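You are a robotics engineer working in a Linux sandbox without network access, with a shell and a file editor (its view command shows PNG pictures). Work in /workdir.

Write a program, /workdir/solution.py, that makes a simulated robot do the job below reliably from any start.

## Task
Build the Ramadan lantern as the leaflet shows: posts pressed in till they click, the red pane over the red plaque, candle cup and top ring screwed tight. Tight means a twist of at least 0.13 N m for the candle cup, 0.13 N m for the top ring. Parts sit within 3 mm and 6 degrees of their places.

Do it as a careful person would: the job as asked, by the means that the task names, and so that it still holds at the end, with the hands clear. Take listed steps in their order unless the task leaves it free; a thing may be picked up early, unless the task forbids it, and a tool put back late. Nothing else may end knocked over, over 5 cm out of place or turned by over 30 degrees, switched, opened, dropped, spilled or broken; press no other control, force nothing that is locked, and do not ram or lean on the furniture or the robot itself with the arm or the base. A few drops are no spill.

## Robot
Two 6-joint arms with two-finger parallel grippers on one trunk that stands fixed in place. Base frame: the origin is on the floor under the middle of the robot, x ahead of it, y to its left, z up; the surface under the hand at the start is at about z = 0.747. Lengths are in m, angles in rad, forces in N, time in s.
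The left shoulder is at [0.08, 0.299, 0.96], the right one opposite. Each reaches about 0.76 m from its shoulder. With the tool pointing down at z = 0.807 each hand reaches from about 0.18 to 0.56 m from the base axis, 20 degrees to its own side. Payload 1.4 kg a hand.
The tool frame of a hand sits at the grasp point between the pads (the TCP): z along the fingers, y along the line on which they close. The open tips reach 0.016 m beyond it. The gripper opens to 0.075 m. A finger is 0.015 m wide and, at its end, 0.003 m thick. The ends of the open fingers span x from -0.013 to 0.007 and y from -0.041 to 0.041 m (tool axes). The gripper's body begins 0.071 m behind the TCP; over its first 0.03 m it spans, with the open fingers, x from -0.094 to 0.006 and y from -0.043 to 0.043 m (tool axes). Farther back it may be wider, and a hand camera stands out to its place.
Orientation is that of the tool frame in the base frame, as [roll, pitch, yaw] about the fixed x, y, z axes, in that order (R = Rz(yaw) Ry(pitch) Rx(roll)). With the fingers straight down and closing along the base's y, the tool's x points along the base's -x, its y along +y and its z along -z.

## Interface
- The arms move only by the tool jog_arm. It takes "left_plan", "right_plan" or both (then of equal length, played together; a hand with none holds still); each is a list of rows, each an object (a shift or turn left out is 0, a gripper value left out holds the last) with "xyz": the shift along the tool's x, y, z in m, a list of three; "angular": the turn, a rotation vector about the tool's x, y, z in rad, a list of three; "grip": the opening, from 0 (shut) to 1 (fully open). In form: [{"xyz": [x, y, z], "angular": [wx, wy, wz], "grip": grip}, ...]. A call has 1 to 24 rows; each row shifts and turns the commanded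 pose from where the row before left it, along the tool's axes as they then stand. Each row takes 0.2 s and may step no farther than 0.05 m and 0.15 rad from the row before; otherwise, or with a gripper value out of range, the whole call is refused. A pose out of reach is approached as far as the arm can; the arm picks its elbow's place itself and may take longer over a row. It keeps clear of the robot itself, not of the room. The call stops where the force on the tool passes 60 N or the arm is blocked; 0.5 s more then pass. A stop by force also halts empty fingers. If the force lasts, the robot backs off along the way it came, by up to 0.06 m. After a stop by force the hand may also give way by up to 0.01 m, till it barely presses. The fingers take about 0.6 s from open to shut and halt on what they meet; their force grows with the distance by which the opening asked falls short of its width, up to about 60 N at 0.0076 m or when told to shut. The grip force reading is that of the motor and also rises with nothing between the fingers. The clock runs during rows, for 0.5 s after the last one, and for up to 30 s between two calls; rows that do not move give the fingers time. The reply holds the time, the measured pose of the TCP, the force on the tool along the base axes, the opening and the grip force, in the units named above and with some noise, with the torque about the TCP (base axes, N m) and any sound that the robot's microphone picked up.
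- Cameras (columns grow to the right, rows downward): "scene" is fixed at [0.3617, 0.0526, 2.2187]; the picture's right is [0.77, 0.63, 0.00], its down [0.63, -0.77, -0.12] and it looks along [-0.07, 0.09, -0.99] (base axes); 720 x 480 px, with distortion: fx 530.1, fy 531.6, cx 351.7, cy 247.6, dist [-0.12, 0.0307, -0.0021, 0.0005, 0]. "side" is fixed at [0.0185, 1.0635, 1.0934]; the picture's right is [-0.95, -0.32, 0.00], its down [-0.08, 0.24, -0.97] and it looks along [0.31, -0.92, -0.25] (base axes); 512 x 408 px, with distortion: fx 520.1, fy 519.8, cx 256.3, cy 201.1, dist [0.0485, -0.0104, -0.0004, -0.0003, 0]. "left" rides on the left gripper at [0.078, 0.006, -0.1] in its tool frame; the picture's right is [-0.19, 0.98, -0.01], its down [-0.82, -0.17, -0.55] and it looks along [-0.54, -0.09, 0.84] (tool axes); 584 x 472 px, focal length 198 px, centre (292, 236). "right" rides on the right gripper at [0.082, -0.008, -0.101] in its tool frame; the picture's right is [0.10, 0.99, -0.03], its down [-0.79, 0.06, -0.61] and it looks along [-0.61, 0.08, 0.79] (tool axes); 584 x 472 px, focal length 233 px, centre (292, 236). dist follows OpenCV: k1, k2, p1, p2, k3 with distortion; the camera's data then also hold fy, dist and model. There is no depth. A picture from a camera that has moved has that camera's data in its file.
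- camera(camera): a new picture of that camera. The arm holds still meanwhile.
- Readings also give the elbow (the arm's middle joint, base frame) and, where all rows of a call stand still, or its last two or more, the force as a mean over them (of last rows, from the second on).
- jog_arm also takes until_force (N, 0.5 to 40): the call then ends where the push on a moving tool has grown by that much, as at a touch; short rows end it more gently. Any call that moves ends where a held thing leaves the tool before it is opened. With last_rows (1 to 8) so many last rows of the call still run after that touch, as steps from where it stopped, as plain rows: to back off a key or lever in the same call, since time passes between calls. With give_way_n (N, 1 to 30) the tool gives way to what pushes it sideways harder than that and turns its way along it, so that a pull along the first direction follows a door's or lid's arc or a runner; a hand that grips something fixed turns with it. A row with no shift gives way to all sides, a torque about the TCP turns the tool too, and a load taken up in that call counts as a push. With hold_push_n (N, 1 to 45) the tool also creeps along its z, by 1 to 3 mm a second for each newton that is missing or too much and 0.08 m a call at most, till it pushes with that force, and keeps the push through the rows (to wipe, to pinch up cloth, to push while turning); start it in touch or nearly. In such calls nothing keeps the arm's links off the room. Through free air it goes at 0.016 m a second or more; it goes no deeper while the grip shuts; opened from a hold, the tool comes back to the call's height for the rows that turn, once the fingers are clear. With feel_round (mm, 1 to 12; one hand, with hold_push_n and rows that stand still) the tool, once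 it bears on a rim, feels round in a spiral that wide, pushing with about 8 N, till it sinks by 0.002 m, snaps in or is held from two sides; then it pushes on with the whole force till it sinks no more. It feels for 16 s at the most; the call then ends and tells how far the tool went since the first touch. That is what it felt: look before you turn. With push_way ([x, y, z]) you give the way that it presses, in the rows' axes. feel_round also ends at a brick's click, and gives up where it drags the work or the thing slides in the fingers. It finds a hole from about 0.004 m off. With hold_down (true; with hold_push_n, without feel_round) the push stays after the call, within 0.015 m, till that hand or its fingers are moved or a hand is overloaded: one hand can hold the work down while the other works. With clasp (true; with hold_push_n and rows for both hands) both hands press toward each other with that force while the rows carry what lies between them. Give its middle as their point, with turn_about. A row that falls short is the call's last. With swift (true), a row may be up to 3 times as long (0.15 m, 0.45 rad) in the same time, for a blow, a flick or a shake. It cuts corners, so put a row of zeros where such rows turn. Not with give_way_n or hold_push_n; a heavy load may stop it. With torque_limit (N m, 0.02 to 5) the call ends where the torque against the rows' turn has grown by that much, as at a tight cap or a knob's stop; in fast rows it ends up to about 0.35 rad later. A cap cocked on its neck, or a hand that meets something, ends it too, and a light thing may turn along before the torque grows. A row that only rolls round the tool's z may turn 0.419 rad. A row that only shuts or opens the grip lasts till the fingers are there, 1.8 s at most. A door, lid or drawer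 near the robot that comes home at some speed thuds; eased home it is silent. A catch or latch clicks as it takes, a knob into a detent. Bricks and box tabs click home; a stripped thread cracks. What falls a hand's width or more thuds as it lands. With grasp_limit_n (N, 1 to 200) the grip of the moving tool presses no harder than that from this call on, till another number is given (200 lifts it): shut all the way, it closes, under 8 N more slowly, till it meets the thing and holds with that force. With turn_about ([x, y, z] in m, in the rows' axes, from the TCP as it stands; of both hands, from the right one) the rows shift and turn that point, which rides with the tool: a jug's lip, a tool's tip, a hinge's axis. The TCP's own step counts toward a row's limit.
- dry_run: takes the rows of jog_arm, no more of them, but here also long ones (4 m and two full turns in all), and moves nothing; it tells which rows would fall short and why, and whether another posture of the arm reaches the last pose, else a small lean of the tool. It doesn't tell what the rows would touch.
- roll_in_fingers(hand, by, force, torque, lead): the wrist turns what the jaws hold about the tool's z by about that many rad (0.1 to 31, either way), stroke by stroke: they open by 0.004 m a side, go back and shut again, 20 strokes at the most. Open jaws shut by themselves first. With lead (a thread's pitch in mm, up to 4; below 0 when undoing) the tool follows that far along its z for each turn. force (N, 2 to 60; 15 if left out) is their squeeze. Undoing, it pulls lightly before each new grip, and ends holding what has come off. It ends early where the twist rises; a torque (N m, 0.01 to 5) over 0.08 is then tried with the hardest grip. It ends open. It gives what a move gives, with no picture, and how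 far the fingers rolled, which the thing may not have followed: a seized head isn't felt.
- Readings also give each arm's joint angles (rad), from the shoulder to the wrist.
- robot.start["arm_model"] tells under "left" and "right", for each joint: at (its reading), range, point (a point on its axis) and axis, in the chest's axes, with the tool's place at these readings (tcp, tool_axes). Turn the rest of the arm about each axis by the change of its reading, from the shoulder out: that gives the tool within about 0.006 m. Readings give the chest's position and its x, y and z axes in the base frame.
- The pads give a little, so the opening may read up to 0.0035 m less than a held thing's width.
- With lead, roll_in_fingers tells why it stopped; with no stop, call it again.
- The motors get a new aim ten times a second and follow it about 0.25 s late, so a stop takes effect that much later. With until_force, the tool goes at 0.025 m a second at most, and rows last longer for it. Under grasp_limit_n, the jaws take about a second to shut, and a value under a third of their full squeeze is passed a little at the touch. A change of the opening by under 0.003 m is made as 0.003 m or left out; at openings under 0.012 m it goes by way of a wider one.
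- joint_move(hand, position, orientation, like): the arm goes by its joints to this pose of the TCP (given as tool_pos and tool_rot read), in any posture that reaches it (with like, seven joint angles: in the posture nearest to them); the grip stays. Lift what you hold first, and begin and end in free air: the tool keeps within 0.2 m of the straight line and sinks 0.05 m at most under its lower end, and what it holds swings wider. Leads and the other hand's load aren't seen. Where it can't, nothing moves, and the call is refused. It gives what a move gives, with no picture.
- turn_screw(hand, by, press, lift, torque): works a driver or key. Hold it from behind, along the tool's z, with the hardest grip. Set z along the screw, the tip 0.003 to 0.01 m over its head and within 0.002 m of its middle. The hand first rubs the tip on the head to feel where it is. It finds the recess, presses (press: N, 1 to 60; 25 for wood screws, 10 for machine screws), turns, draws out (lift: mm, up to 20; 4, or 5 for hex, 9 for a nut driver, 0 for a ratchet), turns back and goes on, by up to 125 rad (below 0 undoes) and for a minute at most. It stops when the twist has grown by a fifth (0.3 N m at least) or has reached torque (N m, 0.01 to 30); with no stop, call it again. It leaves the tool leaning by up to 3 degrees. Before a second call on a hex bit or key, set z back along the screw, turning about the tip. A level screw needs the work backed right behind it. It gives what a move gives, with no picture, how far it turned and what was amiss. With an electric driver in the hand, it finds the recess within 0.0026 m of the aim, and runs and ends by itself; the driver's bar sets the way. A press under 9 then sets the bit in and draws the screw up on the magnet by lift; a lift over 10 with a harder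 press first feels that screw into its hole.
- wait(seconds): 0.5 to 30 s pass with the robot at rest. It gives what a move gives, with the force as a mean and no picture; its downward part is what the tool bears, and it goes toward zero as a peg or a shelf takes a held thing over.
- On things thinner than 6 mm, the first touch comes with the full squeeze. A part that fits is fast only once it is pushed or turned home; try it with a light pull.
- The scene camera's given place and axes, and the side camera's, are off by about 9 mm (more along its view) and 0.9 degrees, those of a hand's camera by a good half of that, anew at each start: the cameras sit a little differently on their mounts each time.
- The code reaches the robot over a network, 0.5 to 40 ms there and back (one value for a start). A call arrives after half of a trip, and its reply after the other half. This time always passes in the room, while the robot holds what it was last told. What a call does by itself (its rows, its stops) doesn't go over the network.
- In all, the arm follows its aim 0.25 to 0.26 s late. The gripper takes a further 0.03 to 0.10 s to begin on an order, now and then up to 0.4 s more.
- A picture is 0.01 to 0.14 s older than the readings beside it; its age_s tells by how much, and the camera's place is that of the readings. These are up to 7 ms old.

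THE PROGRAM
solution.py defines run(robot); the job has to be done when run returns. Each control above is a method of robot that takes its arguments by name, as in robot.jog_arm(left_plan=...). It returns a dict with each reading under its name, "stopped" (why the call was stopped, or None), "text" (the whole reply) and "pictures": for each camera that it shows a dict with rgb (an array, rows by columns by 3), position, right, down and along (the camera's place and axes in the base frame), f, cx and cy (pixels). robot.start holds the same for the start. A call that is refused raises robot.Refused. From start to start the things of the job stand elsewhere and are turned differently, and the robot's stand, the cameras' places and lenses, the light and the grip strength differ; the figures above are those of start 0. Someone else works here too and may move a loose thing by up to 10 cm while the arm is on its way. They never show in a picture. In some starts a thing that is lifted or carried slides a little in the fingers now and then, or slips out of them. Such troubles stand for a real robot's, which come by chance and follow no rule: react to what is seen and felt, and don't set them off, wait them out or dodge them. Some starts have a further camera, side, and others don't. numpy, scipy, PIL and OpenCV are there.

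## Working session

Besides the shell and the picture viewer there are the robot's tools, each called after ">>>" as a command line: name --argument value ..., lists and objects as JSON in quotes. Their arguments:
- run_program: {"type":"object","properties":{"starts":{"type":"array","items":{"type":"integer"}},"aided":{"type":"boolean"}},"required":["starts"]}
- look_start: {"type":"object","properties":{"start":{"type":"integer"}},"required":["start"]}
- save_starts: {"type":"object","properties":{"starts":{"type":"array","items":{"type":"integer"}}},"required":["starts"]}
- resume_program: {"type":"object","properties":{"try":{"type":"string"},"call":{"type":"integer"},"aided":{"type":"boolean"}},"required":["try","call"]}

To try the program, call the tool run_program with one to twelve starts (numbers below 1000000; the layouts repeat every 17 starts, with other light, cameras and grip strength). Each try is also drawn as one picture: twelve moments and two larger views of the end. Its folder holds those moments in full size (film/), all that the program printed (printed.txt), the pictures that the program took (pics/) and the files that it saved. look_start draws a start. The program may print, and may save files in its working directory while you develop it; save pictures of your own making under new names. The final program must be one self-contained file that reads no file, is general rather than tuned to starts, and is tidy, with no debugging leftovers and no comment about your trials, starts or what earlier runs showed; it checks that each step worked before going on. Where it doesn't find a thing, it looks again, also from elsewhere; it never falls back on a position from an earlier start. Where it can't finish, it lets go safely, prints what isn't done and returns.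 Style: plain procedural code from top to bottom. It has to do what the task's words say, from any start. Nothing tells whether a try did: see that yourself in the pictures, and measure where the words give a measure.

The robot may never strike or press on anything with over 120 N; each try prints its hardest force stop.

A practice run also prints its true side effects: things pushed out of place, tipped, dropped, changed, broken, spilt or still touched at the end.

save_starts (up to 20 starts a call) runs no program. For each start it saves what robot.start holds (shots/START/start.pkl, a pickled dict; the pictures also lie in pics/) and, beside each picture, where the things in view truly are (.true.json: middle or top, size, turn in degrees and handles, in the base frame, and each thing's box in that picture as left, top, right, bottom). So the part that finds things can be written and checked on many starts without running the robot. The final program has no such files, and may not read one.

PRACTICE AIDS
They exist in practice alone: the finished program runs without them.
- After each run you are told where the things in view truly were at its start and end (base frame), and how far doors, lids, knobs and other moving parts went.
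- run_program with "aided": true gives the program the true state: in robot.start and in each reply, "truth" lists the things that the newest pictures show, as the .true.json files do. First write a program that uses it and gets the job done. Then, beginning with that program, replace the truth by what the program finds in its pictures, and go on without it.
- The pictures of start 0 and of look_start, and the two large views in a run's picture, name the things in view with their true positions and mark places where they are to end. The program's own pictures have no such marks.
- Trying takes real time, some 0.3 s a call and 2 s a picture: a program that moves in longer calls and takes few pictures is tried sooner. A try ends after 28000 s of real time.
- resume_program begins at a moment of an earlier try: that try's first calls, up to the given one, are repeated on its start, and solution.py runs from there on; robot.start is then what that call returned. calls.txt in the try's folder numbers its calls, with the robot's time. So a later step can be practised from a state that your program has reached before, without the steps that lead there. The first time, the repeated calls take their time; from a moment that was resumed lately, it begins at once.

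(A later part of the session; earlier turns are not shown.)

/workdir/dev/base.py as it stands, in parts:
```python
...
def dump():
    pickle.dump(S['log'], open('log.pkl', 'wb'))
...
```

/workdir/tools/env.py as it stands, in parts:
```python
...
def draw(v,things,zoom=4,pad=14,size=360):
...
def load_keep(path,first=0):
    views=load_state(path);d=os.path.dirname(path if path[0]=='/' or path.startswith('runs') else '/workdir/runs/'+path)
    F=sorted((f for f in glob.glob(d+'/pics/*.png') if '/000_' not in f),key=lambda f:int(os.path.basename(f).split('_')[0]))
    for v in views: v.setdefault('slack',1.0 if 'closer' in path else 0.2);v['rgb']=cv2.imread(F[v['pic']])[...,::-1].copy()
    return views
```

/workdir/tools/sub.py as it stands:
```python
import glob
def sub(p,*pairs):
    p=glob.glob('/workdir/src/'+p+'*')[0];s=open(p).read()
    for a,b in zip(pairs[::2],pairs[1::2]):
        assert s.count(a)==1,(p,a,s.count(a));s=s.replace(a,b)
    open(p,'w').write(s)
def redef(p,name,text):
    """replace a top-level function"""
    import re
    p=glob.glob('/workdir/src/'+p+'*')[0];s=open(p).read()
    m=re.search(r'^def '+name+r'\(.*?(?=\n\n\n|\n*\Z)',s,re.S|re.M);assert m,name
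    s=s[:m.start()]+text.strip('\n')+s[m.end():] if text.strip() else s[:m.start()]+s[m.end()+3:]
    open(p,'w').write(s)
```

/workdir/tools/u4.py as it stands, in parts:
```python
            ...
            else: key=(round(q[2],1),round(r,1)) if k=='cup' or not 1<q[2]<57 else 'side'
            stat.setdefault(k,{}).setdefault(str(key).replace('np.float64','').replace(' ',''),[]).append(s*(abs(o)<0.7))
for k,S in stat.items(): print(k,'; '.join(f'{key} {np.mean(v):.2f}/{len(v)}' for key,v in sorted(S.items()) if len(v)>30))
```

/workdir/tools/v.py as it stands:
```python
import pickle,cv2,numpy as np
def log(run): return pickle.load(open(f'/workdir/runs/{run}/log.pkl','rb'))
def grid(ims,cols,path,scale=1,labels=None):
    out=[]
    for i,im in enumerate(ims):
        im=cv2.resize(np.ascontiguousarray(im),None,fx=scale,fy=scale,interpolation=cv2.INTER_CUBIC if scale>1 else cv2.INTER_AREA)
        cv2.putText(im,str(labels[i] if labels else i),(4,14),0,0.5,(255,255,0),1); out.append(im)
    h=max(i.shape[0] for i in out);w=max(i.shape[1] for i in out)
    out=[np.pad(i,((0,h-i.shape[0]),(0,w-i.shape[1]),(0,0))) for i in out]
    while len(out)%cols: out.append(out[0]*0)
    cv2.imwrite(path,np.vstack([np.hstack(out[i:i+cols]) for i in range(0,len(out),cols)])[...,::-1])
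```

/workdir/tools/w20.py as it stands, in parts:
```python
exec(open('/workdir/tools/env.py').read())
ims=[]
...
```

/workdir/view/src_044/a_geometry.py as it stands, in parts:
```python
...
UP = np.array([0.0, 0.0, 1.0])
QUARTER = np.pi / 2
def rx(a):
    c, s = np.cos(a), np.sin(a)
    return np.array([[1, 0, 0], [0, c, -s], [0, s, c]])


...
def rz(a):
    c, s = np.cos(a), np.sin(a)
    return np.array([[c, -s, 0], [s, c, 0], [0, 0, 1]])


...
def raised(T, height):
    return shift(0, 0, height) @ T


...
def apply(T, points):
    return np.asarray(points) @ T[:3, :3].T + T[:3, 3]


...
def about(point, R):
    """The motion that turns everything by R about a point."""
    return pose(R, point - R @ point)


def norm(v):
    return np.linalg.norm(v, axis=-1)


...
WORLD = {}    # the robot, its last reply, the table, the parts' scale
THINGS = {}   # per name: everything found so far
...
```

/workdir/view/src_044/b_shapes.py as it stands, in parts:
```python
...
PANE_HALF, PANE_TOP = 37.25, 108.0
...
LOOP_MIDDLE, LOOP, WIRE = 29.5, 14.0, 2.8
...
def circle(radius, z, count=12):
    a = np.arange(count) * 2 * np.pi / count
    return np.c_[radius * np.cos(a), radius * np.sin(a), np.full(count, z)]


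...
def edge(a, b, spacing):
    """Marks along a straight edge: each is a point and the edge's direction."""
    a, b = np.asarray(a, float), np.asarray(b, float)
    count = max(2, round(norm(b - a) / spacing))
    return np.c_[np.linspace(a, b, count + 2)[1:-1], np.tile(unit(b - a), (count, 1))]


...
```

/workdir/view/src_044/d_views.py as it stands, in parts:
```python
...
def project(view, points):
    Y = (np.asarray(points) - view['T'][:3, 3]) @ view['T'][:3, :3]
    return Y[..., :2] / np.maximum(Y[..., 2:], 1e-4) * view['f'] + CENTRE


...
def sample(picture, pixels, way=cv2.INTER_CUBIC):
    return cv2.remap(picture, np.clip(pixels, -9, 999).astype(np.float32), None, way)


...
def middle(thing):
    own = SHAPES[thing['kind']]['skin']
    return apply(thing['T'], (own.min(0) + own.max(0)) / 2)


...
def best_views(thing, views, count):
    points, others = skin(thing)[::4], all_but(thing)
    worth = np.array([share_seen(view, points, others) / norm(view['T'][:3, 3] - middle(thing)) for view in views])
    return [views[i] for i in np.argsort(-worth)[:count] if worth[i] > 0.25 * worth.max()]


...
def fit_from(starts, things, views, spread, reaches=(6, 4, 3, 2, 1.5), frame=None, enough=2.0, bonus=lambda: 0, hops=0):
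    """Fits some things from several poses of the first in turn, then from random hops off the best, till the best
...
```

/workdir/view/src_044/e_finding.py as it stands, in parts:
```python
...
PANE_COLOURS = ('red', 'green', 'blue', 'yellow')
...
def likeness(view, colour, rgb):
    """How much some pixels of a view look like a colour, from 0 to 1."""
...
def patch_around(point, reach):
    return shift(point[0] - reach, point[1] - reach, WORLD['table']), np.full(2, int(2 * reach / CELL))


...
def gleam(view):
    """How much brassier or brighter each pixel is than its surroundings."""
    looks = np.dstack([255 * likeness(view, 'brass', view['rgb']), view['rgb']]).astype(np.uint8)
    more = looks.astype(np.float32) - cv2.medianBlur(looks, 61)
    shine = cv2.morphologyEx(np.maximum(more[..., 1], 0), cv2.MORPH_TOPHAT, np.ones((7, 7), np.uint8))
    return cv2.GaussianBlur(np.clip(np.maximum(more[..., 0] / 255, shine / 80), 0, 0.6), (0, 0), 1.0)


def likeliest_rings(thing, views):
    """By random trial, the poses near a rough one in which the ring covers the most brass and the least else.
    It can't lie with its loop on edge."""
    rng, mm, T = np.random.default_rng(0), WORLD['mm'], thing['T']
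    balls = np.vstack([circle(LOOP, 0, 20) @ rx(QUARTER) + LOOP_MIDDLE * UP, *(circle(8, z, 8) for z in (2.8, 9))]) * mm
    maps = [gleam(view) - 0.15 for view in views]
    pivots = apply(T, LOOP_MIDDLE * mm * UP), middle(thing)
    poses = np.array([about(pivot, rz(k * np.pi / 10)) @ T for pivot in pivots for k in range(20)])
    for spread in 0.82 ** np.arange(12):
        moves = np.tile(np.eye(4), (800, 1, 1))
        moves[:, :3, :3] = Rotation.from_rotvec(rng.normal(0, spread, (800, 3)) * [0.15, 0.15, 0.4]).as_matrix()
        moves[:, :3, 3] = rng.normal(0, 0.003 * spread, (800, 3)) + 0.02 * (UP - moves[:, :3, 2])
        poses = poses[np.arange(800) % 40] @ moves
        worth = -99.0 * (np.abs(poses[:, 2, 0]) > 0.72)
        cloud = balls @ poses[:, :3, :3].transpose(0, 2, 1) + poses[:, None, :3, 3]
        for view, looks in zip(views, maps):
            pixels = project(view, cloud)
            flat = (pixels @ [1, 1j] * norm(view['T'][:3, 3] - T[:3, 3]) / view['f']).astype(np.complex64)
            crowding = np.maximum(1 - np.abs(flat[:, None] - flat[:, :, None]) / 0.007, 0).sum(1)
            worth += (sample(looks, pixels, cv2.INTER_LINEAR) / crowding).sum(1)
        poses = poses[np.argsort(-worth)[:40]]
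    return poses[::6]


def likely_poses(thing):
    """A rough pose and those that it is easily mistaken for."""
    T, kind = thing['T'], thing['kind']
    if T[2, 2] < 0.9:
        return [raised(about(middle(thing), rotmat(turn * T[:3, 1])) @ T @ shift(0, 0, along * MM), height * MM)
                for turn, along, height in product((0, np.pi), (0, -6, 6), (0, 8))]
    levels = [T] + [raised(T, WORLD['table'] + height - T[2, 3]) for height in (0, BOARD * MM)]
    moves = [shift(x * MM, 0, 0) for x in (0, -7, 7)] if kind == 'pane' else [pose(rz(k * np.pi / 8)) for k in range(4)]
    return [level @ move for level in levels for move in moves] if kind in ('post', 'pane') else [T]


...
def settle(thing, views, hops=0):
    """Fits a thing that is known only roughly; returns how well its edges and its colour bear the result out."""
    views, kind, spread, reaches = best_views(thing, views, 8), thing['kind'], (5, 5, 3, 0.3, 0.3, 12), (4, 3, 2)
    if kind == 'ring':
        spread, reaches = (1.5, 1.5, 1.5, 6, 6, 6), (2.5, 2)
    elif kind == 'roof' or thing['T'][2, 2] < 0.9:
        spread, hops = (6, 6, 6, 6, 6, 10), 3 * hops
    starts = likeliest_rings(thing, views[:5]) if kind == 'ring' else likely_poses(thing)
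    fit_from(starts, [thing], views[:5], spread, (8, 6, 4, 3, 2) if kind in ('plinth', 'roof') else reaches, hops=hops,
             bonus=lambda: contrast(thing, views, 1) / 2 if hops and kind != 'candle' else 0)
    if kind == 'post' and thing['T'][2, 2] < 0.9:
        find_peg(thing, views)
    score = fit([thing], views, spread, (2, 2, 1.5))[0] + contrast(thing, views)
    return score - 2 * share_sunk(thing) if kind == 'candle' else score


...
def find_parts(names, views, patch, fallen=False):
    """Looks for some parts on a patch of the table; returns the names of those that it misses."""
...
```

>>> run_program --starts '[198,199,201,204,206,208]' --aided true

```text
start 198: the program ran to its end; ended at 170 s after 99 calls; force stops 0; side effects: fn yellow was dropped, not set down; picture: runs/048_start198/film.png
truly, at the start (base frame, m): lantern plinth middle [0.39, -0.067, 0.771], turned -1.0 degrees; lantern candle middle [0.429, -0.339, 0.8], turned -29.0 degrees; red glass pane middle [0.386, -0.414, 0.824], turned -77.0 degrees; blue glass pane middle [0.268, -0.394, 0.824], turned 89.0 degrees; yellow glass pane middle [0.35, -0.406, 0.824], turned 90.0 degrees; green glass pane middle [0.231, -0.405, 0.824], turned -90.0 degrees; lantern roof middle [0.292, -0.248, 0.813], turned -49.0 degrees; candle cup middle [0.441, 0.239, 0.784], turned 136.0 degrees; corner post middle [0.321, 0.396, 0.831], turned -94.0 degrees; corner post middle [0.315, 0.324, 0.831], turned -94.0 degrees; corner post middle [0.396, 0.363, 0.83], turned 168.0 degrees; corner post middle [0.365, 0.312, 0.83], turned 83.0 degrees; top ring middle [0.523, 0.362, 0.776], turned 72.0 degrees; pane board middle [0.349, -0.344, 0.772], turned -90.0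 degrees; small yellow t-shirt middle [0.455, 0.562, 0.792], its own corners (two of the hem, then the upper outer ends) [[0.528, 0.502, 0.761], [0.352, 0.499, 0.765], [0.387, 0.564, 0.76], [0.476, 0.563, 0.76]], the middle of its top edge [0.392, 0.585, 0.761], 18% lying open; lantern leaflet middle [0.633, -0.12, 0.888], turned -96.0 degrees
truly, at the end (base frame, m): lantern plinth middle [0.39, -0.067, 0.771], turned -1.0 degrees; lantern candle middle [0.429, -0.339, 0.8], turned -29.0 degrees; red glass pane middle [0.374, -0.413, 0.818], turned -90.0 degrees; blue glass pane middle [0.267, -0.39, 0.824], turned 90.0 degrees; yellow glass pane middle [0.348, -0.405, 0.824], turned 90.0 degrees; green glass pane middle [0.233, -0.391, 0.824], turned -90.0 degrees; lantern roof middle [0.292, -0.248, 0.813], turned -49.0 degrees; candle cup middle [0.441, 0.239, 0.784], turned 136.0 degrees; corner post middle [0.321, 0.396, 0.831], turned -94.0 degrees; corner post middle [0.315, 0.324, 0.831], turned -94.0 degrees; corner post middle [0.396, 0.363, 0.83], turned 168.0 degrees; corner post middle [0.365, 0.312, 0.83], turned 83.0 degrees; top ring middle [0.523, 0.362, 0.776], turned 72.0 degrees; pane board middle [0.349, -0.344, 0.772], turned -90.0 degrees; small yellow t-shirt middle [0.455, 0.562, 0.792], its own corners (two of the hem, then the upper outer ends) [[0.528, 0.502, 0.761], [0.352, 0.499, 0.765], [0.387, 0.564, 0.76], [0.476, 0.563, 0.76]], the middle of its top edge [0.392, 0.585, 0.761], 18% lying open; washing tub middle [0.462, 0.552, 0.797], turned -5.0 degrees
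built ['plinth']

start 199: the program ran to its end; ended at 169 s after 95 calls; force stops 0; side effects: fn yellow was dropped, not set down; picture: runs/048_start199/film.png
truly, at the start (base frame, m): lantern plinth middle [0.53, -0.008, 0.773], turned -39.0 degrees; lantern candle middle [0.655, -0.314, 0.789], turned -14.0 degrees; red glass pane middle [0.41, -0.327, 0.822], turned 70.0 degrees; blue glass pane middle [0.539, -0.369, 0.822], turned 75.0 degrees; yellow glass pane middle [0.358, -0.337, 0.822], turned 75.0 degrees; green glass pane middle [0.461, -0.363, 0.822], turned 68.0 degrees; lantern roof middle [0.436, -0.159, 0.81], turned 80.0 degrees; candle cup middle [0.453, 0.26, 0.786], turned 133.0 degrees; corner post middle [0.347, 0.397, 0.829], turned 103.0 degrees; corner post middle [0.397, 0.304, 0.829], turned 96.0 degrees; corner post middle [0.437, 0.407, 0.83], turned -80.0 degrees; corner post middle [0.464, 0.318, 0.829], turned 84.0 degrees; top ring middle [0.564, 0.347, 0.778], turned -175.0 degrees; post board middle [0.492, 0.319, 0.771], turned -80.0 degrees; pane board middle [0.498, -0.299, 0.774], turned -105.0 degrees
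truly, at the end (base frame, m): lantern plinth middle [0.53, -0.008, 0.773], turned -39.0 degrees; lantern candle middle [0.655, -0.314, 0.789], turned -14.0 degrees; red glass pane middle [0.444, -0.321, 0.792], turned 70.0 degrees; blue glass pane middle [0.644, -0.406, 0.768], turned 75.0 degrees; yellow glass pane middle [0.43, -0.484, 0.76], turned 62.0 degrees; green glass pane middle [0.484, -0.372, 0.792], turned 69.0 degrees; lantern roof middle [0.446, -0.152, 0.809], turned 86.0 degrees; candle cup middle [0.453, 0.26, 0.786], turned 133.0 degrees; corner post middle [0.347, 0.397, 0.829], turned 103.0 degrees; corner post middle [0.397, 0.304, 0.829], turned 96.0 degrees; corner post middle [0.437, 0.407, 0.83], turned -80.0 degrees; corner post middle [0.464, 0.318, 0.829], turned 84.0 degrees; top ring middle [0.564, 0.347, 0.778], turned -175.0 degrees; pane board middle [0.505, -0.296, 0.774], turned -111.0 degrees; small yellow t-shirt middle [0.48, 0.593, 0.796], its own corners (two of the hem, then the upper outer ends) [[0.561, 0.544, 0.765], [0.387, 0.515, 0.768], [0.413, 0.585, 0.764], [0.501, 0.597, 0.764]], the middle of its top edge [0.414, 0.607, 0.765], 18% lying open; washing tub middle [0.488, 0.583, 0.804], turned 3.0 degrees
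built ['plinth']

start 201: the program ran to its end; ended at 158 s after 77 calls; force stops 0; side effects: none; picture: runs/048_start201/film.png
truly, at the start (base frame, m): lantern plinth middle [0.44, 0.028, 0.756], turned 122.0 degrees; lantern candle middle [0.519, -0.173, 0.771], turned -142.0 degrees; red glass pane middle [0.406, -0.356, 0.804], turned 94.0 degrees; yellow glass pane middle [0.357, -0.333, 0.804], turned 69.0 degrees; green glass pane middle [0.321, -0.349, 0.804], turned 86.0 degrees; blue glass pane middle [0.462, -0.36, 0.804], turned 87.0 degrees; lantern roof middle [0.314, -0.202, 0.791], turned 13.0 degrees; candle cup middle [0.423, 0.25, 0.768], turned 33.0 degrees; corner post middle [0.332, 0.422, 0.811], turned -92.0 degrees; corner post middle [0.33, 0.356, 0.811], turned -92.0 degrees; corner post middle [0.398, 0.42, 0.811], turned -92.0 degrees; corner post middle [0.396, 0.354, 0.811], turned -92.0 degrees; top ring middle [0.521, 0.444, 0.755], turned 16.0 degrees; pane board middle [0.431, -0.3, 0.757], turned -94.0 degrees; post board middle [0.433, 0.325, 0.753], turned -92.0 degrees
truly, at the end (base frame, m): lantern plinth middle [0.44, 0.028, 0.756], turned 122.0 degrees; lantern candle middle [0.519, -0.173, 0.771], turned -142.0 degrees; red glass pane middle [0.434, -0.363, 0.774], turned 85.0 degrees; yellow glass pane middle [0.381, -0.334, 0.774], turned 86.0 degrees; green glass pane middle [0.37, -0.503, 0.743], turned 13.0 degrees; blue glass pane middle [0.552, -0.368, 0.754], turned 84.0 degrees; lantern roof middle [0.313, -0.201, 0.791], turned 13.0 degrees; candle cup middle [0.423, 0.25, 0.768], turned 33.0 degrees; corner post middle [0.332, 0.422, 0.811], turned -92.0 degrees;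 corner post middle [0.33, 0.356, 0.811], turned -92.0 degrees; corner post middle [0.398, 0.42, 0.811], turned -92.0 degrees; corner post middle [0.396, 0.354, 0.811], turned -92.0 degrees; top ring middle [0.521, 0.444, 0.755], turned 16.0 degrees; pane board middle [0.431, -0.3, 0.757], turned -94.0 degrees; small yellow t-shirt middle [0.436, 0.602, 0.778], its own corners (two of the hem, then the upper outer ends) [[0.515, 0.549, 0.747], [0.339, 0.528, 0.751], [0.368, 0.597, 0.747], [0.457, 0.605, 0.747]], the middle of its top edge [0.371, 0.619, 0.747], 18% lying open; washing tub middle [0.443, 0.592, 0.785], turned 0.0 degrees
built ['plinth']

start 204: the program ran to its end; ended at 266 s after 140 calls; force stops 0; side effects: none; picture: runs/048_start204/film.png
truly, at the start (base frame, m): lantern plinth middle [0.357, 0.129, 0.761], turned 100.0 degrees; lantern candle middle [0.394, -0.147, 0.788], turned -9.0 degrees; red glass pane middle [0.232, -0.193, 0.809], turned -107.0 degrees; blue glass pane middle [0.422, -0.215, 0.809], turned 86.0 degrees; yellow glass pane middle [0.331, -0.239, 0.809], turned 83.0 degrees; green glass pane middle [0.309, -0.222, 0.809], turned -100.0 degrees; lantern roof middle [0.287, -0.075, 0.8], turned 28.0 degrees; candle cup middle [0.265, 0.347, 0.773], turned -63.0 degrees; corner post middle [0.239, 0.555, 0.816], turned -89.0 degrees; corner post middle [0.242, 0.469, 0.815], turned -99.0 degrees; corner post middle [0.292, 0.574, 0.815], turned 98.0 degrees; corner post middle [0.328, 0.484, 0.815], turned 78.0 degrees; top ring middle [0.401, 0.588, 0.76], turned 20.0 degrees; post board middle [0.345, 0.463, 0.758], turned -89.0 degrees; pane board middle [0.355, -0.173, 0.762], turned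 -97.0 degrees; lantern leaflet middle [0.604, 0.169, 0.88], turned -89.0 degrees
truly, at the end (base frame, m): lantern plinth middle [0.357, 0.129, 0.761], turned 100.0 degrees; lantern candle middle [0.394, -0.147, 0.788], turned -9.0 degrees; red glass pane middle [0.401, 0.005, 0.751], turned 81.0 degrees; blue glass pane middle [0.569, -0.235, 0.748], turned 82.0 degrees; yellow glass pane middle [0.423, 0.016, 0.748], turned -87.0 degrees; green glass pane middle [0.29, -0.221, 0.779], turned -99.0 degrees; lantern roof middle [0.287, -0.076, 0.8], turned 28.0 degrees; candle cup middle [0.265, 0.347, 0.773], turned -63.0 degrees; corner post middle [0.239, 0.555, 0.816], turned -89.0 degrees; corner post middle [0.242, 0.469, 0.815], turned -99.0 degrees; corner post middle [0.292, 0.574, 0.815], turned 98.0 degrees; corner post middle [0.328, 0.484, 0.815], turned 78.0 degrees; top ring middle [0.401, 0.588, 0.76], turned 20.0 degrees; lantern leaflet middle [0.604, 0.169, 0.88], turned -89.0 degrees; pane board middle [0.355, -0.173, 0.762], turned -97.0 degrees; post board middle [0.345, 0.463, 0.758], turned -89.0 degrees
built ['plinth']

start 206: the program ran to its end; ended at 226 s after 122 calls; force stops 0; side effects: none; picture: runs/048_start206/film.png
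truly, at the start (base frame, m): lantern plinth middle [0.471, 0.037, 0.762], turned 42.0 degrees; lantern candle middle [0.556, -0.297, 0.791], turned 171.0 degrees; red glass pane middle [0.482, -0.377, 0.814], turned 90.0 degrees; yellow glass pane middle [0.369, -0.406, 0.814], turned -63.0 degrees; green glass pane middle [0.423, -0.371, 0.814], turned -93.0 degrees; blue glass pane middle [0.338, -0.401, 0.814], turned 107.0 degrees; lantern roof middle [0.348, -0.223, 0.804], turned 58.0 degrees; candle cup middle [0.596, 0.351, 0.775], turned -44.0 degrees; corner post middle [0.365, 0.396, 0.822], turned -95.0 degrees; corner post middle [0.353, 0.3, 0.821], turned -84.0 degrees; corner post middle [0.416, 0.401, 0.821], turned -177.0 degrees; corner post middle [0.417, 0.342, 0.821], turned 91.0 degrees; top ring middle [0.507, 0.298, 0.767], turned -34.0 degrees; post board middle [0.469, 0.285, 0.759], turned -95.0 degrees; pane board middle [0.426, -0.326, 0.763], turned -76.0 degrees; lantern leaflet middle [0.727, 0.0, 0.88], turned -93.0 degrees
truly, at the end (base frame, m): lantern plinth middle [0.471, 0.037, 0.762], turned 42.0 degrees; lantern candle middle [0.662, -0.257, 0.758], turned 104.0 degrees; red glass pane middle [0.547, -0.344, 0.761], turned 21.0 degrees; yellow glass pane middle [0.237, -0.434, 0.751], turned -77.0 degrees; green glass pane middle [0.527, -0.112, 0.748], turned -65.0 degrees; blue glass pane middle [0.249, -0.452, 0.748], turned 108.0 degrees; lantern roof middle [0.348, -0.223, 0.804], turned 58.0 degrees; candle cup middle [0.596, 0.351, 0.775], turned -44.0 degrees; corner post middle [0.365, 0.396, 0.822], turned -95.0 degrees; corner post middle [0.353, 0.3, 0.821], turned -84.0 degrees; corner post middle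 [0.416, 0.401, 0.821], turned -177.0 degrees; corner post middle [0.417, 0.342, 0.821], turned 91.0 degrees; top ring middle [0.507, 0.298, 0.767], turned -34.0 degrees; pane board middle [0.426, -0.326, 0.763], turned -76.0 degrees; lantern leaflet middle [0.727, 0.0, 0.88], turned -93.0 degrees; small yellow t-shirt middle [0.498, 0.558, 0.784], its own corners (two of the hem, then the upper outer ends) [[0.574, 0.502, 0.752], [0.398, 0.489, 0.756], [0.43, 0.557, 0.752], [0.519, 0.56, 0.752]], the middle of its top edge [0.434, 0.578, 0.753], 18% lying open
built ['plinth']

start 208: the program ran to its end; ended at 253 s after 133 calls; force stops 0; side effects: fn red was dropped, not set down; picture: runs/048_start208/film.png
truly, at the start (base frame, m): lantern plinth middle [0.486, 0.422, 0.765], turned -51.0 degrees; lantern candle middle [0.746, 0.223, 0.792], turned -54.0 degrees; red glass pane middle [0.634, 0.019, 0.814], turned -40.0 degrees; blue glass pane middle [0.716, 0.149, 0.814], turned -41.0 degrees; yellow glass pane middle [0.664, 0.074, 0.814], turned 142.0 degrees; green glass pane middle [0.755, 0.182, 0.814], turned 144.0 degrees; lantern roof middle [0.551, 0.177, 0.804], turned 93.0 degrees; candle cup middle [0.27, 0.506, 0.778], turned -80.0 degrees; corner post middle [0.078, 0.598, 0.821], turned -59.0 degrees; corner post middle [0.112, 0.541, 0.821], turned -59.0 degrees; corner post middle [0.143, 0.61, 0.82], turned 34.0 degrees; corner post middle [0.169, 0.576, 0.821], turned -59.0 degrees; top ring middle [0.202, 0.617, 0.77], turned -74.0 degrees; small yellow t-shirt middle [0.001, 0.774, 0.787], its own corners (two of the hem, then the upper outer ends) [[0.092, 0.8, 0.756], [-0.006, 0.653, 0.76], [-0.04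, 0.72, 0.756], [0.012, 0.792, 0.756]], the middle of its top edge [-0.055, 0.736, 0.757], 18% lying open; washing tub middle [0.013, 0.774, 0.79], turned 50.0 degrees; post board middle [0.216, 0.571, 0.762], turned -59.0 degrees
truly, at the end (base frame, m): lantern plinth middle [0.486, 0.422, 0.765], turned -51.0 degrees; lantern candle middle [1.009, 0.261, 0.762], turned -178.0 degrees; red glass pane middle [0.649, 0.2, 0.773], turned 15.0 degrees; blue glass pane middle [0.502, 0.327, 0.766], turned -134.0 degrees; yellow glass pane middle [0.572, 0.075, 0.764], turned 109.0 degrees; green glass pane middle [0.727, 0.283, 0.762], turned 150.0 degrees; lantern roof middle [0.55, 0.177, 0.804], turned 93.0 degrees; candle cup middle [0.27, 0.506, 0.778], turned -80.0 degrees; corner post middle [0.078, 0.598, 0.821], turned -59.0 degrees; corner post middle [0.112, 0.541, 0.821], turned -59.0 degrees; corner post middle [0.143, 0.61, 0.82], turned 34.0 degrees; corner post middle [0.169, 0.576, 0.821], turned -59.0 degrees; top ring middle [0.202, 0.617, 0.77], turned -74.0 degrees; pane board middle [0.665, 0.154, 0.766], turned -35.0 degrees; lantern leaflet middle [0.593, 0.598, 0.884], turned -39.0 degrees; post board middle [0.216, 0.571, 0.762], turned -59.0 degrees
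built ['plinth']
```

```bash
cd /workdir && cat > tools/w21.py <<'E'
exec(open('/workdir/tools/env.py').read())
F=sorted(glob.glob('runs/048_*/keep_*fallen*.pkl'))+['runs/'+f+'.pkl' for f in ('047_start197/keep_0062_searchblue','047_start197/keep_0138_searchgreen','047_start200/keep_0074_searchblue','047_start202/keep_0050_searchgreen','044_start203/keep_0730_searchred','044_start203/keep_0743_searchred')]+sorted(glob.glob('runs/042_start119/keep*searchred.pkl'))[:1]
half=int(sys.argv[1]); ims=[]
for f in F[half::2]:
    views=load_keep(f); name=[c for c in PANE_COLOURS if c in f][0]
    if 'fallen' in f: spot,t=WORLD['case']
    else:
        t={}; spot=np.r_[middle(THINGS[name])[:2],WORLD['table']] if name in THINGS else np.array([0.38,-0.3,WORLD['table']])
    t0=time.time(); miss=find_parts([name],views,patch_around(spot,0.21),fallen=True)
    th=THINGS.get(name)
    print(f[5:],t.get('centre'),t.get('tilt'),'->',None if miss else (round(th['score'],2),(middle(th)*1000).round(),round(np.degrees(np.arccos(abs(th['T'][2,1]))))),round(time.time()-t0),flush=True)
    if not miss: ims.append(draw(best_views(th,views,1)[0],[th],pad=25,size=210))
pickle.dump(ims,open(f'view/ims{half}.pkl','wb'))
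E
(python3 tools/w21.py 0 > view/o0.txt & python3 tools/w21.py 1 > view/o1.txt; wait; sort view/o0.txt view/o1.txt | sed 's/np.float64//; s/array//; s/keep_//; s/.pkl//')
```

```text
042_start119/0709_searchred None None -> ((0.59), ([ 180., -132.,  793.]), 89) 4
044_start203/0730_searchred None None -> None 5
044_start203/0743_searchred None None -> ((1.14), ([ 333., -291.,  770.]), 0) 2
047_start197/0062_searchblue None None -> None 4
047_start197/0138_searchgreen None None -> ((0.69), ([ 312., -372.,  778.]), 13) 4
047_start200/0074_searchblue None None -> ((1.19), ([ 568., -238.,  746.]), 1) 2
047_start202/0050_searchgreen None None -> ((0.91), ([ 527., -358.,  756.]), 9) 1
048_start198/0099_fallenred [0.374, -0.413, 0.818] 27 -> None 4
048_start199/0037_fallenred [0.437, -0.328, 0.795] 71 -> None 3
048_start199/0049_fallenyellow [0.43, -0.484, 0.76] 90 -> ((1.08), ([ 392., -492.,  746.]), 1) 2
048_start199/0061_fallengreen [0.484, -0.374, 0.794] 79 -> None 4
048_start199/0095_fallenblue [0.644, -0.406, 0.768] 97 -> ((1.1), ([ 607., -419.,  756.]), 7) 1
048_start201/0038_fallenred [0.434, -0.363, 0.774] 87 -> None 4
048_start201/0052_fallenyellow [0.381, -0.334, 0.774] 87 -> ((1.19), ([ 356., -331.,  772.]), 4) 1
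048_start201/0064_fallengreen [0.37, -0.503, 0.743] 90 -> ((0.61), ([ 334., -455.,  800.]), 90) 4
048_start201/0077_fallenblue [0.552, -0.368, 0.754] 90 -> ((1.16), ([ 529., -365.,  752.]), 1) 1
048_start204/0035_fallenyellow [0.422, 0.016, 0.748] 90 -> ((1.15), ([394.,  -2., 739.]), 1) 1
048_start204/0069_fallengreen [0.29, -0.221, 0.779] 90 -> ((0.96), ([ 248., -231.,  772.]), 8) 1
048_start204/0103_fallenblue [0.569, -0.235, 0.748] 90 -> ((1.2), ([ 526., -259.,  742.]), 0) 1
048_start204/0140_fallenred [0.401, 0.005, 0.751] 90 -> ((1.18), ([372., -12., 743.]), 0) 1
048_start206/0041_fallengreen [0.527, -0.112, 0.748] 90 -> ((1.15), ([552., -87., 730.]), 1) 1
048_start206/0075_fallenyellow [0.237, -0.434, 0.751] 90 -> ((1.17), ([ 279., -423.,  731.]), 1) 1
048_start206/0088_fallenblue [0.249, -0.452, 0.748] 90 -> ((0.77), ([ 602., -533.,  795.]), 90) 3
048_start206/0122_fallenred [0.547, -0.344, 0.761] 90 -> ((1.02), ([ 586., -318.,  740.]), 1) 1
048_start208/0034_fallenyellow [0.572, 0.075, 0.764] 90 -> ((1.11), ([582.,  91., 758.]), 0) 1
048_start208/0067_fallengreen [0.726, 0.283, 0.762] 100 -> ((1.1), ([730., 304., 755.]), 10) 1
048_start208/0099_fallenblue [0.502, 0.327, 0.766] 76 -> ((0.58), ([494., 358., 796.]), 90) 3
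048_start208/0133_fallenred [0.649, 0.2, 0.773] 81 -> ((1.14), ([654., 217., 763.]), 9) 1
```

```bash
cd /workdir && grep -n "likeliest_rings" src/*.py | cut -c1-150 && python3 - <<'E'
import sys
sys.path.insert(0,'/workdir/tools')
from sub import *
redef('e_','likeliest_rings','''def most_covering(poses, balls, size, turns, views, maps):
    """By random trial from forty poses, those in which some balls of a size cover the most worth in the views' maps.
    A flat thing can't lie on edge."""
    rng, centre = np.random.default_rng(0), balls.mean(0)
    for spread in 0.82 ** np.arange(12):
        moves = np.tile(np.eye(4), (800, 1, 1))
        moves[:, :3, :3] = Rotation.from_rotvec(rng.normal(0, spread, (800, 3)) * turns).as_matrix()
        moves[:, :3, 3] = rng.normal(0, 0.43 * size * spread, (800, 3)) + centre - moves[:, :3, :3] @ centre
        poses = np.array(poses)[np.arange(800) % 40] @ moves
        worth = -99.0 * (np.abs(poses[:, 2, 0]) > 0.72)
        cloud = balls @ poses[:, :3, :3].transpose(0, 2, 1) + poses[:, None, :3, 3]
        for view, looks in zip(views, maps):
            pixels = project(view, cloud)
            flat = (pixels @ [1, 1j] * norm(view['T'][:3, 3] - cloud[0, 0]) / view['f']).astype(np.complex64)
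            crowding = np.maximum(1 - np.abs(flat[:, None] - flat[:, :, None]) / size, 0).sum(1)
            worth += (sample(looks, pixels, cv2.INTER_LINEAR) / crowding).sum(1)
        poses = poses[np.argsort(-worth)[:40]]
    return poses[::6]


def likely_rings(ring, views):
    """The poses near a rough one in which the ring covers the most brass and the least else."""
    balls = np.vstack([circle(LOOP, 0, 20) @ rx(QUARTER) + LOOP_MIDDLE * UP, *(circle(8, z, 8) for z in (2.8, 9))])
    pivots = apply(ring['T'], LOOP_MIDDLE * WORLD['mm'] * UP), middle(ring)
    poses = [about(pivot, rz(k * np.pi / 10)) @ ring['T'] for pivot in pivots for k in range(20)]
    maps = [gleam(view) - 0.15 for view in views]
    return most_covering(poses, balls * WORLD['mm'], 0.007, [0.15, 0.15, 0.4], views, maps)


def likely_panes(pane, views):
    """The poses near a rough one in which a fallen pane covers the most of its colour and the least else."""
    balls = np.array(list(product(np.linspace(-32, 32, 5), [0], np.linspace(5, PANE_TOP - 5, 7))))
    poses = [raised(about(middle(pane), rz(k * np.pi / 20)) @ pane['T'], 0.008 * (k % 5)) for k in range(40)]
    maps = [cv2.GaussianBlur(likeness(view, pane['name'], view['rgb']), (0, 0), 3) - 0.35 for view in views]
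    return [*most_covering(poses, balls * WORLD['mm'], 0.022, 0.25, views, maps), pane['T']]
''')
sub('e_','''    starts = likeliest_rings(thing, views[:5]) if kind == 'ring' else likely_poses(thing)
    fit_from(starts, [thing], views[:5], spread, (8, 6, 4, 3, 2) if kind in ('plinth', 'roof') else reaches, hops=hops,
''','''    starts = likely_poses(thing, views[:5])
    fit_from(starts, [thing], views[:5], spread, (8, 6, 4, 3, 2) if kind in ('plinth', 'roof') else reaches, hops=hops,
''','''def likely_poses(thing):
    """A rough pose and those that it is easily mistaken for."""
    T, kind = thing['T'], thing['kind']
''','''def likely_poses(thing, views):
    """A rough pose and those that it is easily mistaken for."""
    T, kind = thing['T'], thing['kind']
    if kind == 'ring':
        return likely_rings(thing, views)
    if T[2, 2] < 0.9 and kind == 'pane':
        return likely_panes(thing, views)
''')
E
(python3 tools/w21.py 0 > view/o0.txt & python3 tools/w21.py 1 > view/o1.txt; wait; sort view/o0.txt view/o1.txt | sed 's/np.float64//; s/array//; s/keep_//; s/.pkl//')
```

```text
src/e_finding.py:221:def likeliest_rings(thing, views):
src/e_finding.py:276:    starts = likeliest_rings(thing, views[:5]) if kind == 'ring' else likely_poses(thing)
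042_start119/0709_searchred None None -> ((0.59), ([ 180., -132.,  793.]), 89) 6
044_start203/0730_searchred None None -> None 6
044_start203/0743_searchred None None -> ((1.14), ([ 333., -291.,  770.]), 0) 3
047_start197/0062_searchblue None None -> None 5
047_start197/0138_searchgreen None None -> ((1.18), ([ 311., -368.,  783.]), 5) 2
047_start200/0074_searchblue None None -> ((1.19), ([ 568., -238.,  746.]), 1) 2
047_start202/0050_searchgreen None None -> ((0.86), ([ 540., -361.,  748.]), 24) 2
048_start198/0099_fallenred [0.374, -0.413, 0.818] 27 -> None 5
048_start199/0037_fallenred [0.437, -0.328, 0.795] 71 -> None 3
048_start199/0049_fallenyellow [0.43, -0.484, 0.76] 90 -> ((1.07), ([ 392., -492.,  747.]), 1) 2
048_start199/0061_fallengreen [0.484, -0.374, 0.794] 79 -> ((0.62), ([ 261., -637.,  749.]), 61) 5
048_start199/0095_fallenblue [0.644, -0.406, 0.768] 97 -> ((1.09), ([ 607., -419.,  756.]), 7) 2
048_start201/0038_fallenred [0.434, -0.363, 0.774] 87 -> None 5
048_start201/0052_fallenyellow [0.381, -0.334, 0.774] 87 -> ((1.18), ([ 356., -331.,  772.]), 4) 2
048_start201/0064_fallengreen [0.37, -0.503, 0.743] 90 -> ((1.05), ([ 346., -502.,  741.]), 1) 4
048_start201/0077_fallenblue [0.552, -0.368, 0.754] 90 -> ((1.16), ([ 528., -365.,  753.]), 0) 2
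048_start204/0035_fallenyellow [0.422, 0.016, 0.748] 90 -> ((1.15), ([394.,  -2., 739.]), 1) 2
048_start204/0069_fallengreen [0.29, -0.221, 0.779] 90 -> ((1.12), ([ 250., -231.,  773.]), 1) 2
048_start204/0103_fallenblue [0.569, -0.235, 0.748] 90 -> ((1.19), ([ 526., -259.,  742.]), 0) 2
048_start204/0140_fallenred [0.401, 0.005, 0.751] 90 -> ((1.18), ([372., -12., 743.]), 0) 2
048_start206/0041_fallengreen [0.527, -0.112, 0.748] 90 -> ((1.15), ([552., -87., 730.]), 1) 2
048_start206/0075_fallenyellow [0.237, -0.434, 0.751] 90 -> ((1.18), ([ 279., -423.,  731.]), 1) 2
048_start206/0088_fallenblue [0.249, -0.452, 0.748] 90 -> ((0.77), ([ 602., -533.,  795.]), 90) 4
048_start206/0122_fallenred [0.547, -0.344, 0.761] 90 -> ((1.02), ([ 586., -318.,  740.]), 1) 2
048_start208/0034_fallenyellow [0.572, 0.075, 0.764] 90 -> ((1.11), ([582.,  91., 758.]), 0) 2
048_start208/0067_fallengreen [0.726, 0.283, 0.762] 100 -> ((1.11), ([730., 304., 755.]), 10) 2
048_start208/0099_fallenblue [0.502, 0.327, 0.766] 76 -> ((0.58), ([494., 358., 796.]), 90) 4
048_start208/0133_fallenred [0.649, 0.2, 0.773] 81 -> ((1.14), ([655., 217., 764.]), 9) 2
```

```bash
cd /workdir && ls src view/src_044 && diff -r view/src_044 src | head -200; wc -l src/*.py
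```

```text
src:
a_geometry.py
b_shapes.py
c_calibration.py
d_views.py
e_finding.py
f_planning.py
g_motion.py
h_steps.py

view/src_044:
a_geometry.py
b_shapes.py
c_calibration.py
d_views.py
e_finding.py
f_planning.py
g_motion.py
h_steps.py
diff -r view/src_044/e_finding.py src/e_finding.py
221,228c221,224
< def likeliest_rings(thing, views):
<     """By random trial, the poses near a rough one in which the ring covers the most brass and the least else.
<     It can't lie with its loop on edge."""
<     rng, mm, T = np.random.default_rng(0), WORLD['mm'], thing['T']
<     balls = np.vstack([circle(LOOP, 0, 20) @ rx(QUARTER) + LOOP_MIDDLE * UP, *(circle(8, z, 8) for z in (2.8, 9))]) * mm
<     maps = [gleam(view) - 0.15 for view in views]
<     pivots = apply(T, LOOP_MIDDLE * mm * UP), middle(thing)
<     poses = np.array([about(pivot, rz(k * np.pi / 10)) @ T for pivot in pivots for k in range(20)])
---
> def most_covering(poses, balls, size, turns, views, maps):
>     """By random trial from forty poses, those in which some balls of a size cover the most worth in the views' maps.
>     A flat thing can't lie on edge."""
>     rng, centre = np.random.default_rng(0), balls.mean(0)
231,233c227,229
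<         moves[:, :3, :3] = Rotation.from_rotvec(rng.normal(0, spread, (800, 3)) * [0.15, 0.15, 0.4]).as_matrix()
<         moves[:, :3, 3] = rng.normal(0, 0.003 * spread, (800, 3)) + 0.02 * (UP - moves[:, :3, 2])
<         poses = poses[np.arange(800) % 40] @ moves
---
>         moves[:, :3, :3] = Rotation.from_rotvec(rng.normal(0, spread, (800, 3)) * turns).as_matrix()
>         moves[:, :3, 3] = rng.normal(0, 0.43 * size * spread, (800, 3)) + centre - moves[:, :3, :3] @ centre
>         poses = np.array(poses)[np.arange(800) % 40] @ moves
238,239c234,235
<             flat = (pixels @ [1, 1j] * norm(view['T'][:3, 3] - T[:3, 3]) / view['f']).astype(np.complex64)
<             crowding = np.maximum(1 - np.abs(flat[:, None] - flat[:, :, None]) / 0.007, 0).sum(1)
---
>             flat = (pixels @ [1, 1j] * norm(view['T'][:3, 3] - cloud[0, 0]) / view['f']).astype(np.complex64)
>             crowding = np.maximum(1 - np.abs(flat[:, None] - flat[:, :, None]) / size, 0).sum(1)
245c241,258
< def likely_poses(thing):
---
> def likely_rings(ring, views):
>     """The poses near a rough one in which the ring covers the most brass and the least else."""
>     balls = np.vstack([circle(LOOP, 0, 20) @ rx(QUARTER) + LOOP_MIDDLE * UP, *(circle(8, z, 8) for z in (2.8, 9))])
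>     pivots = apply(ring['T'], LOOP_MIDDLE * WORLD['mm'] * UP), middle(ring)
>     poses = [about(pivot, rz(k * np.pi / 10)) @ ring['T'] for pivot in pivots for k in range(20)]
>     maps = [gleam(view) - 0.15 for view in views]
>     return most_covering(poses, balls * WORLD['mm'], 0.007, [0.15, 0.15, 0.4], views, maps)
> 
> 
> def likely_panes(pane, views):
>     """The poses near a rough one in which a fallen pane covers the most of its colour and the least else."""
>     balls = np.array(list(product(np.linspace(-32, 32, 5), [0], np.linspace(5, PANE_TOP - 5, 7))))
>     poses = [raised(about(middle(pane), rz(k * np.pi / 20)) @ pane['T'], 0.008 * (k % 5)) for k in range(40)]
>     maps = [cv2.GaussianBlur(likeness(view, pane['name'], view['rgb']), (0, 0), 3) - 0.35 for view in views]
>     return [*most_covering(poses, balls * WORLD['mm'], 0.022, 0.25, views, maps), pane['T']]
> 
> 
> def likely_poses(thing, views):
247a261,264
>     if kind == 'ring':
>         return likely_rings(thing, views)
>     if T[2, 2] < 0.9 and kind == 'pane':
>         return likely_panes(thing, views)
276c293
<     starts = likeliest_rings(thing, views[:5]) if kind == 'ring' else likely_poses(thing)
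---
>     starts = likely_poses(thing, views[:5])
   188 src/a_geometry.py
   185 src/b_shapes.py
   121 src/c_calibration.py
   165 src/d_views.py
   451 src/e_finding.py
   389 src/f_planning.py
   207 src/g_motion.py
   607 src/h_steps.py
  2313 total
```

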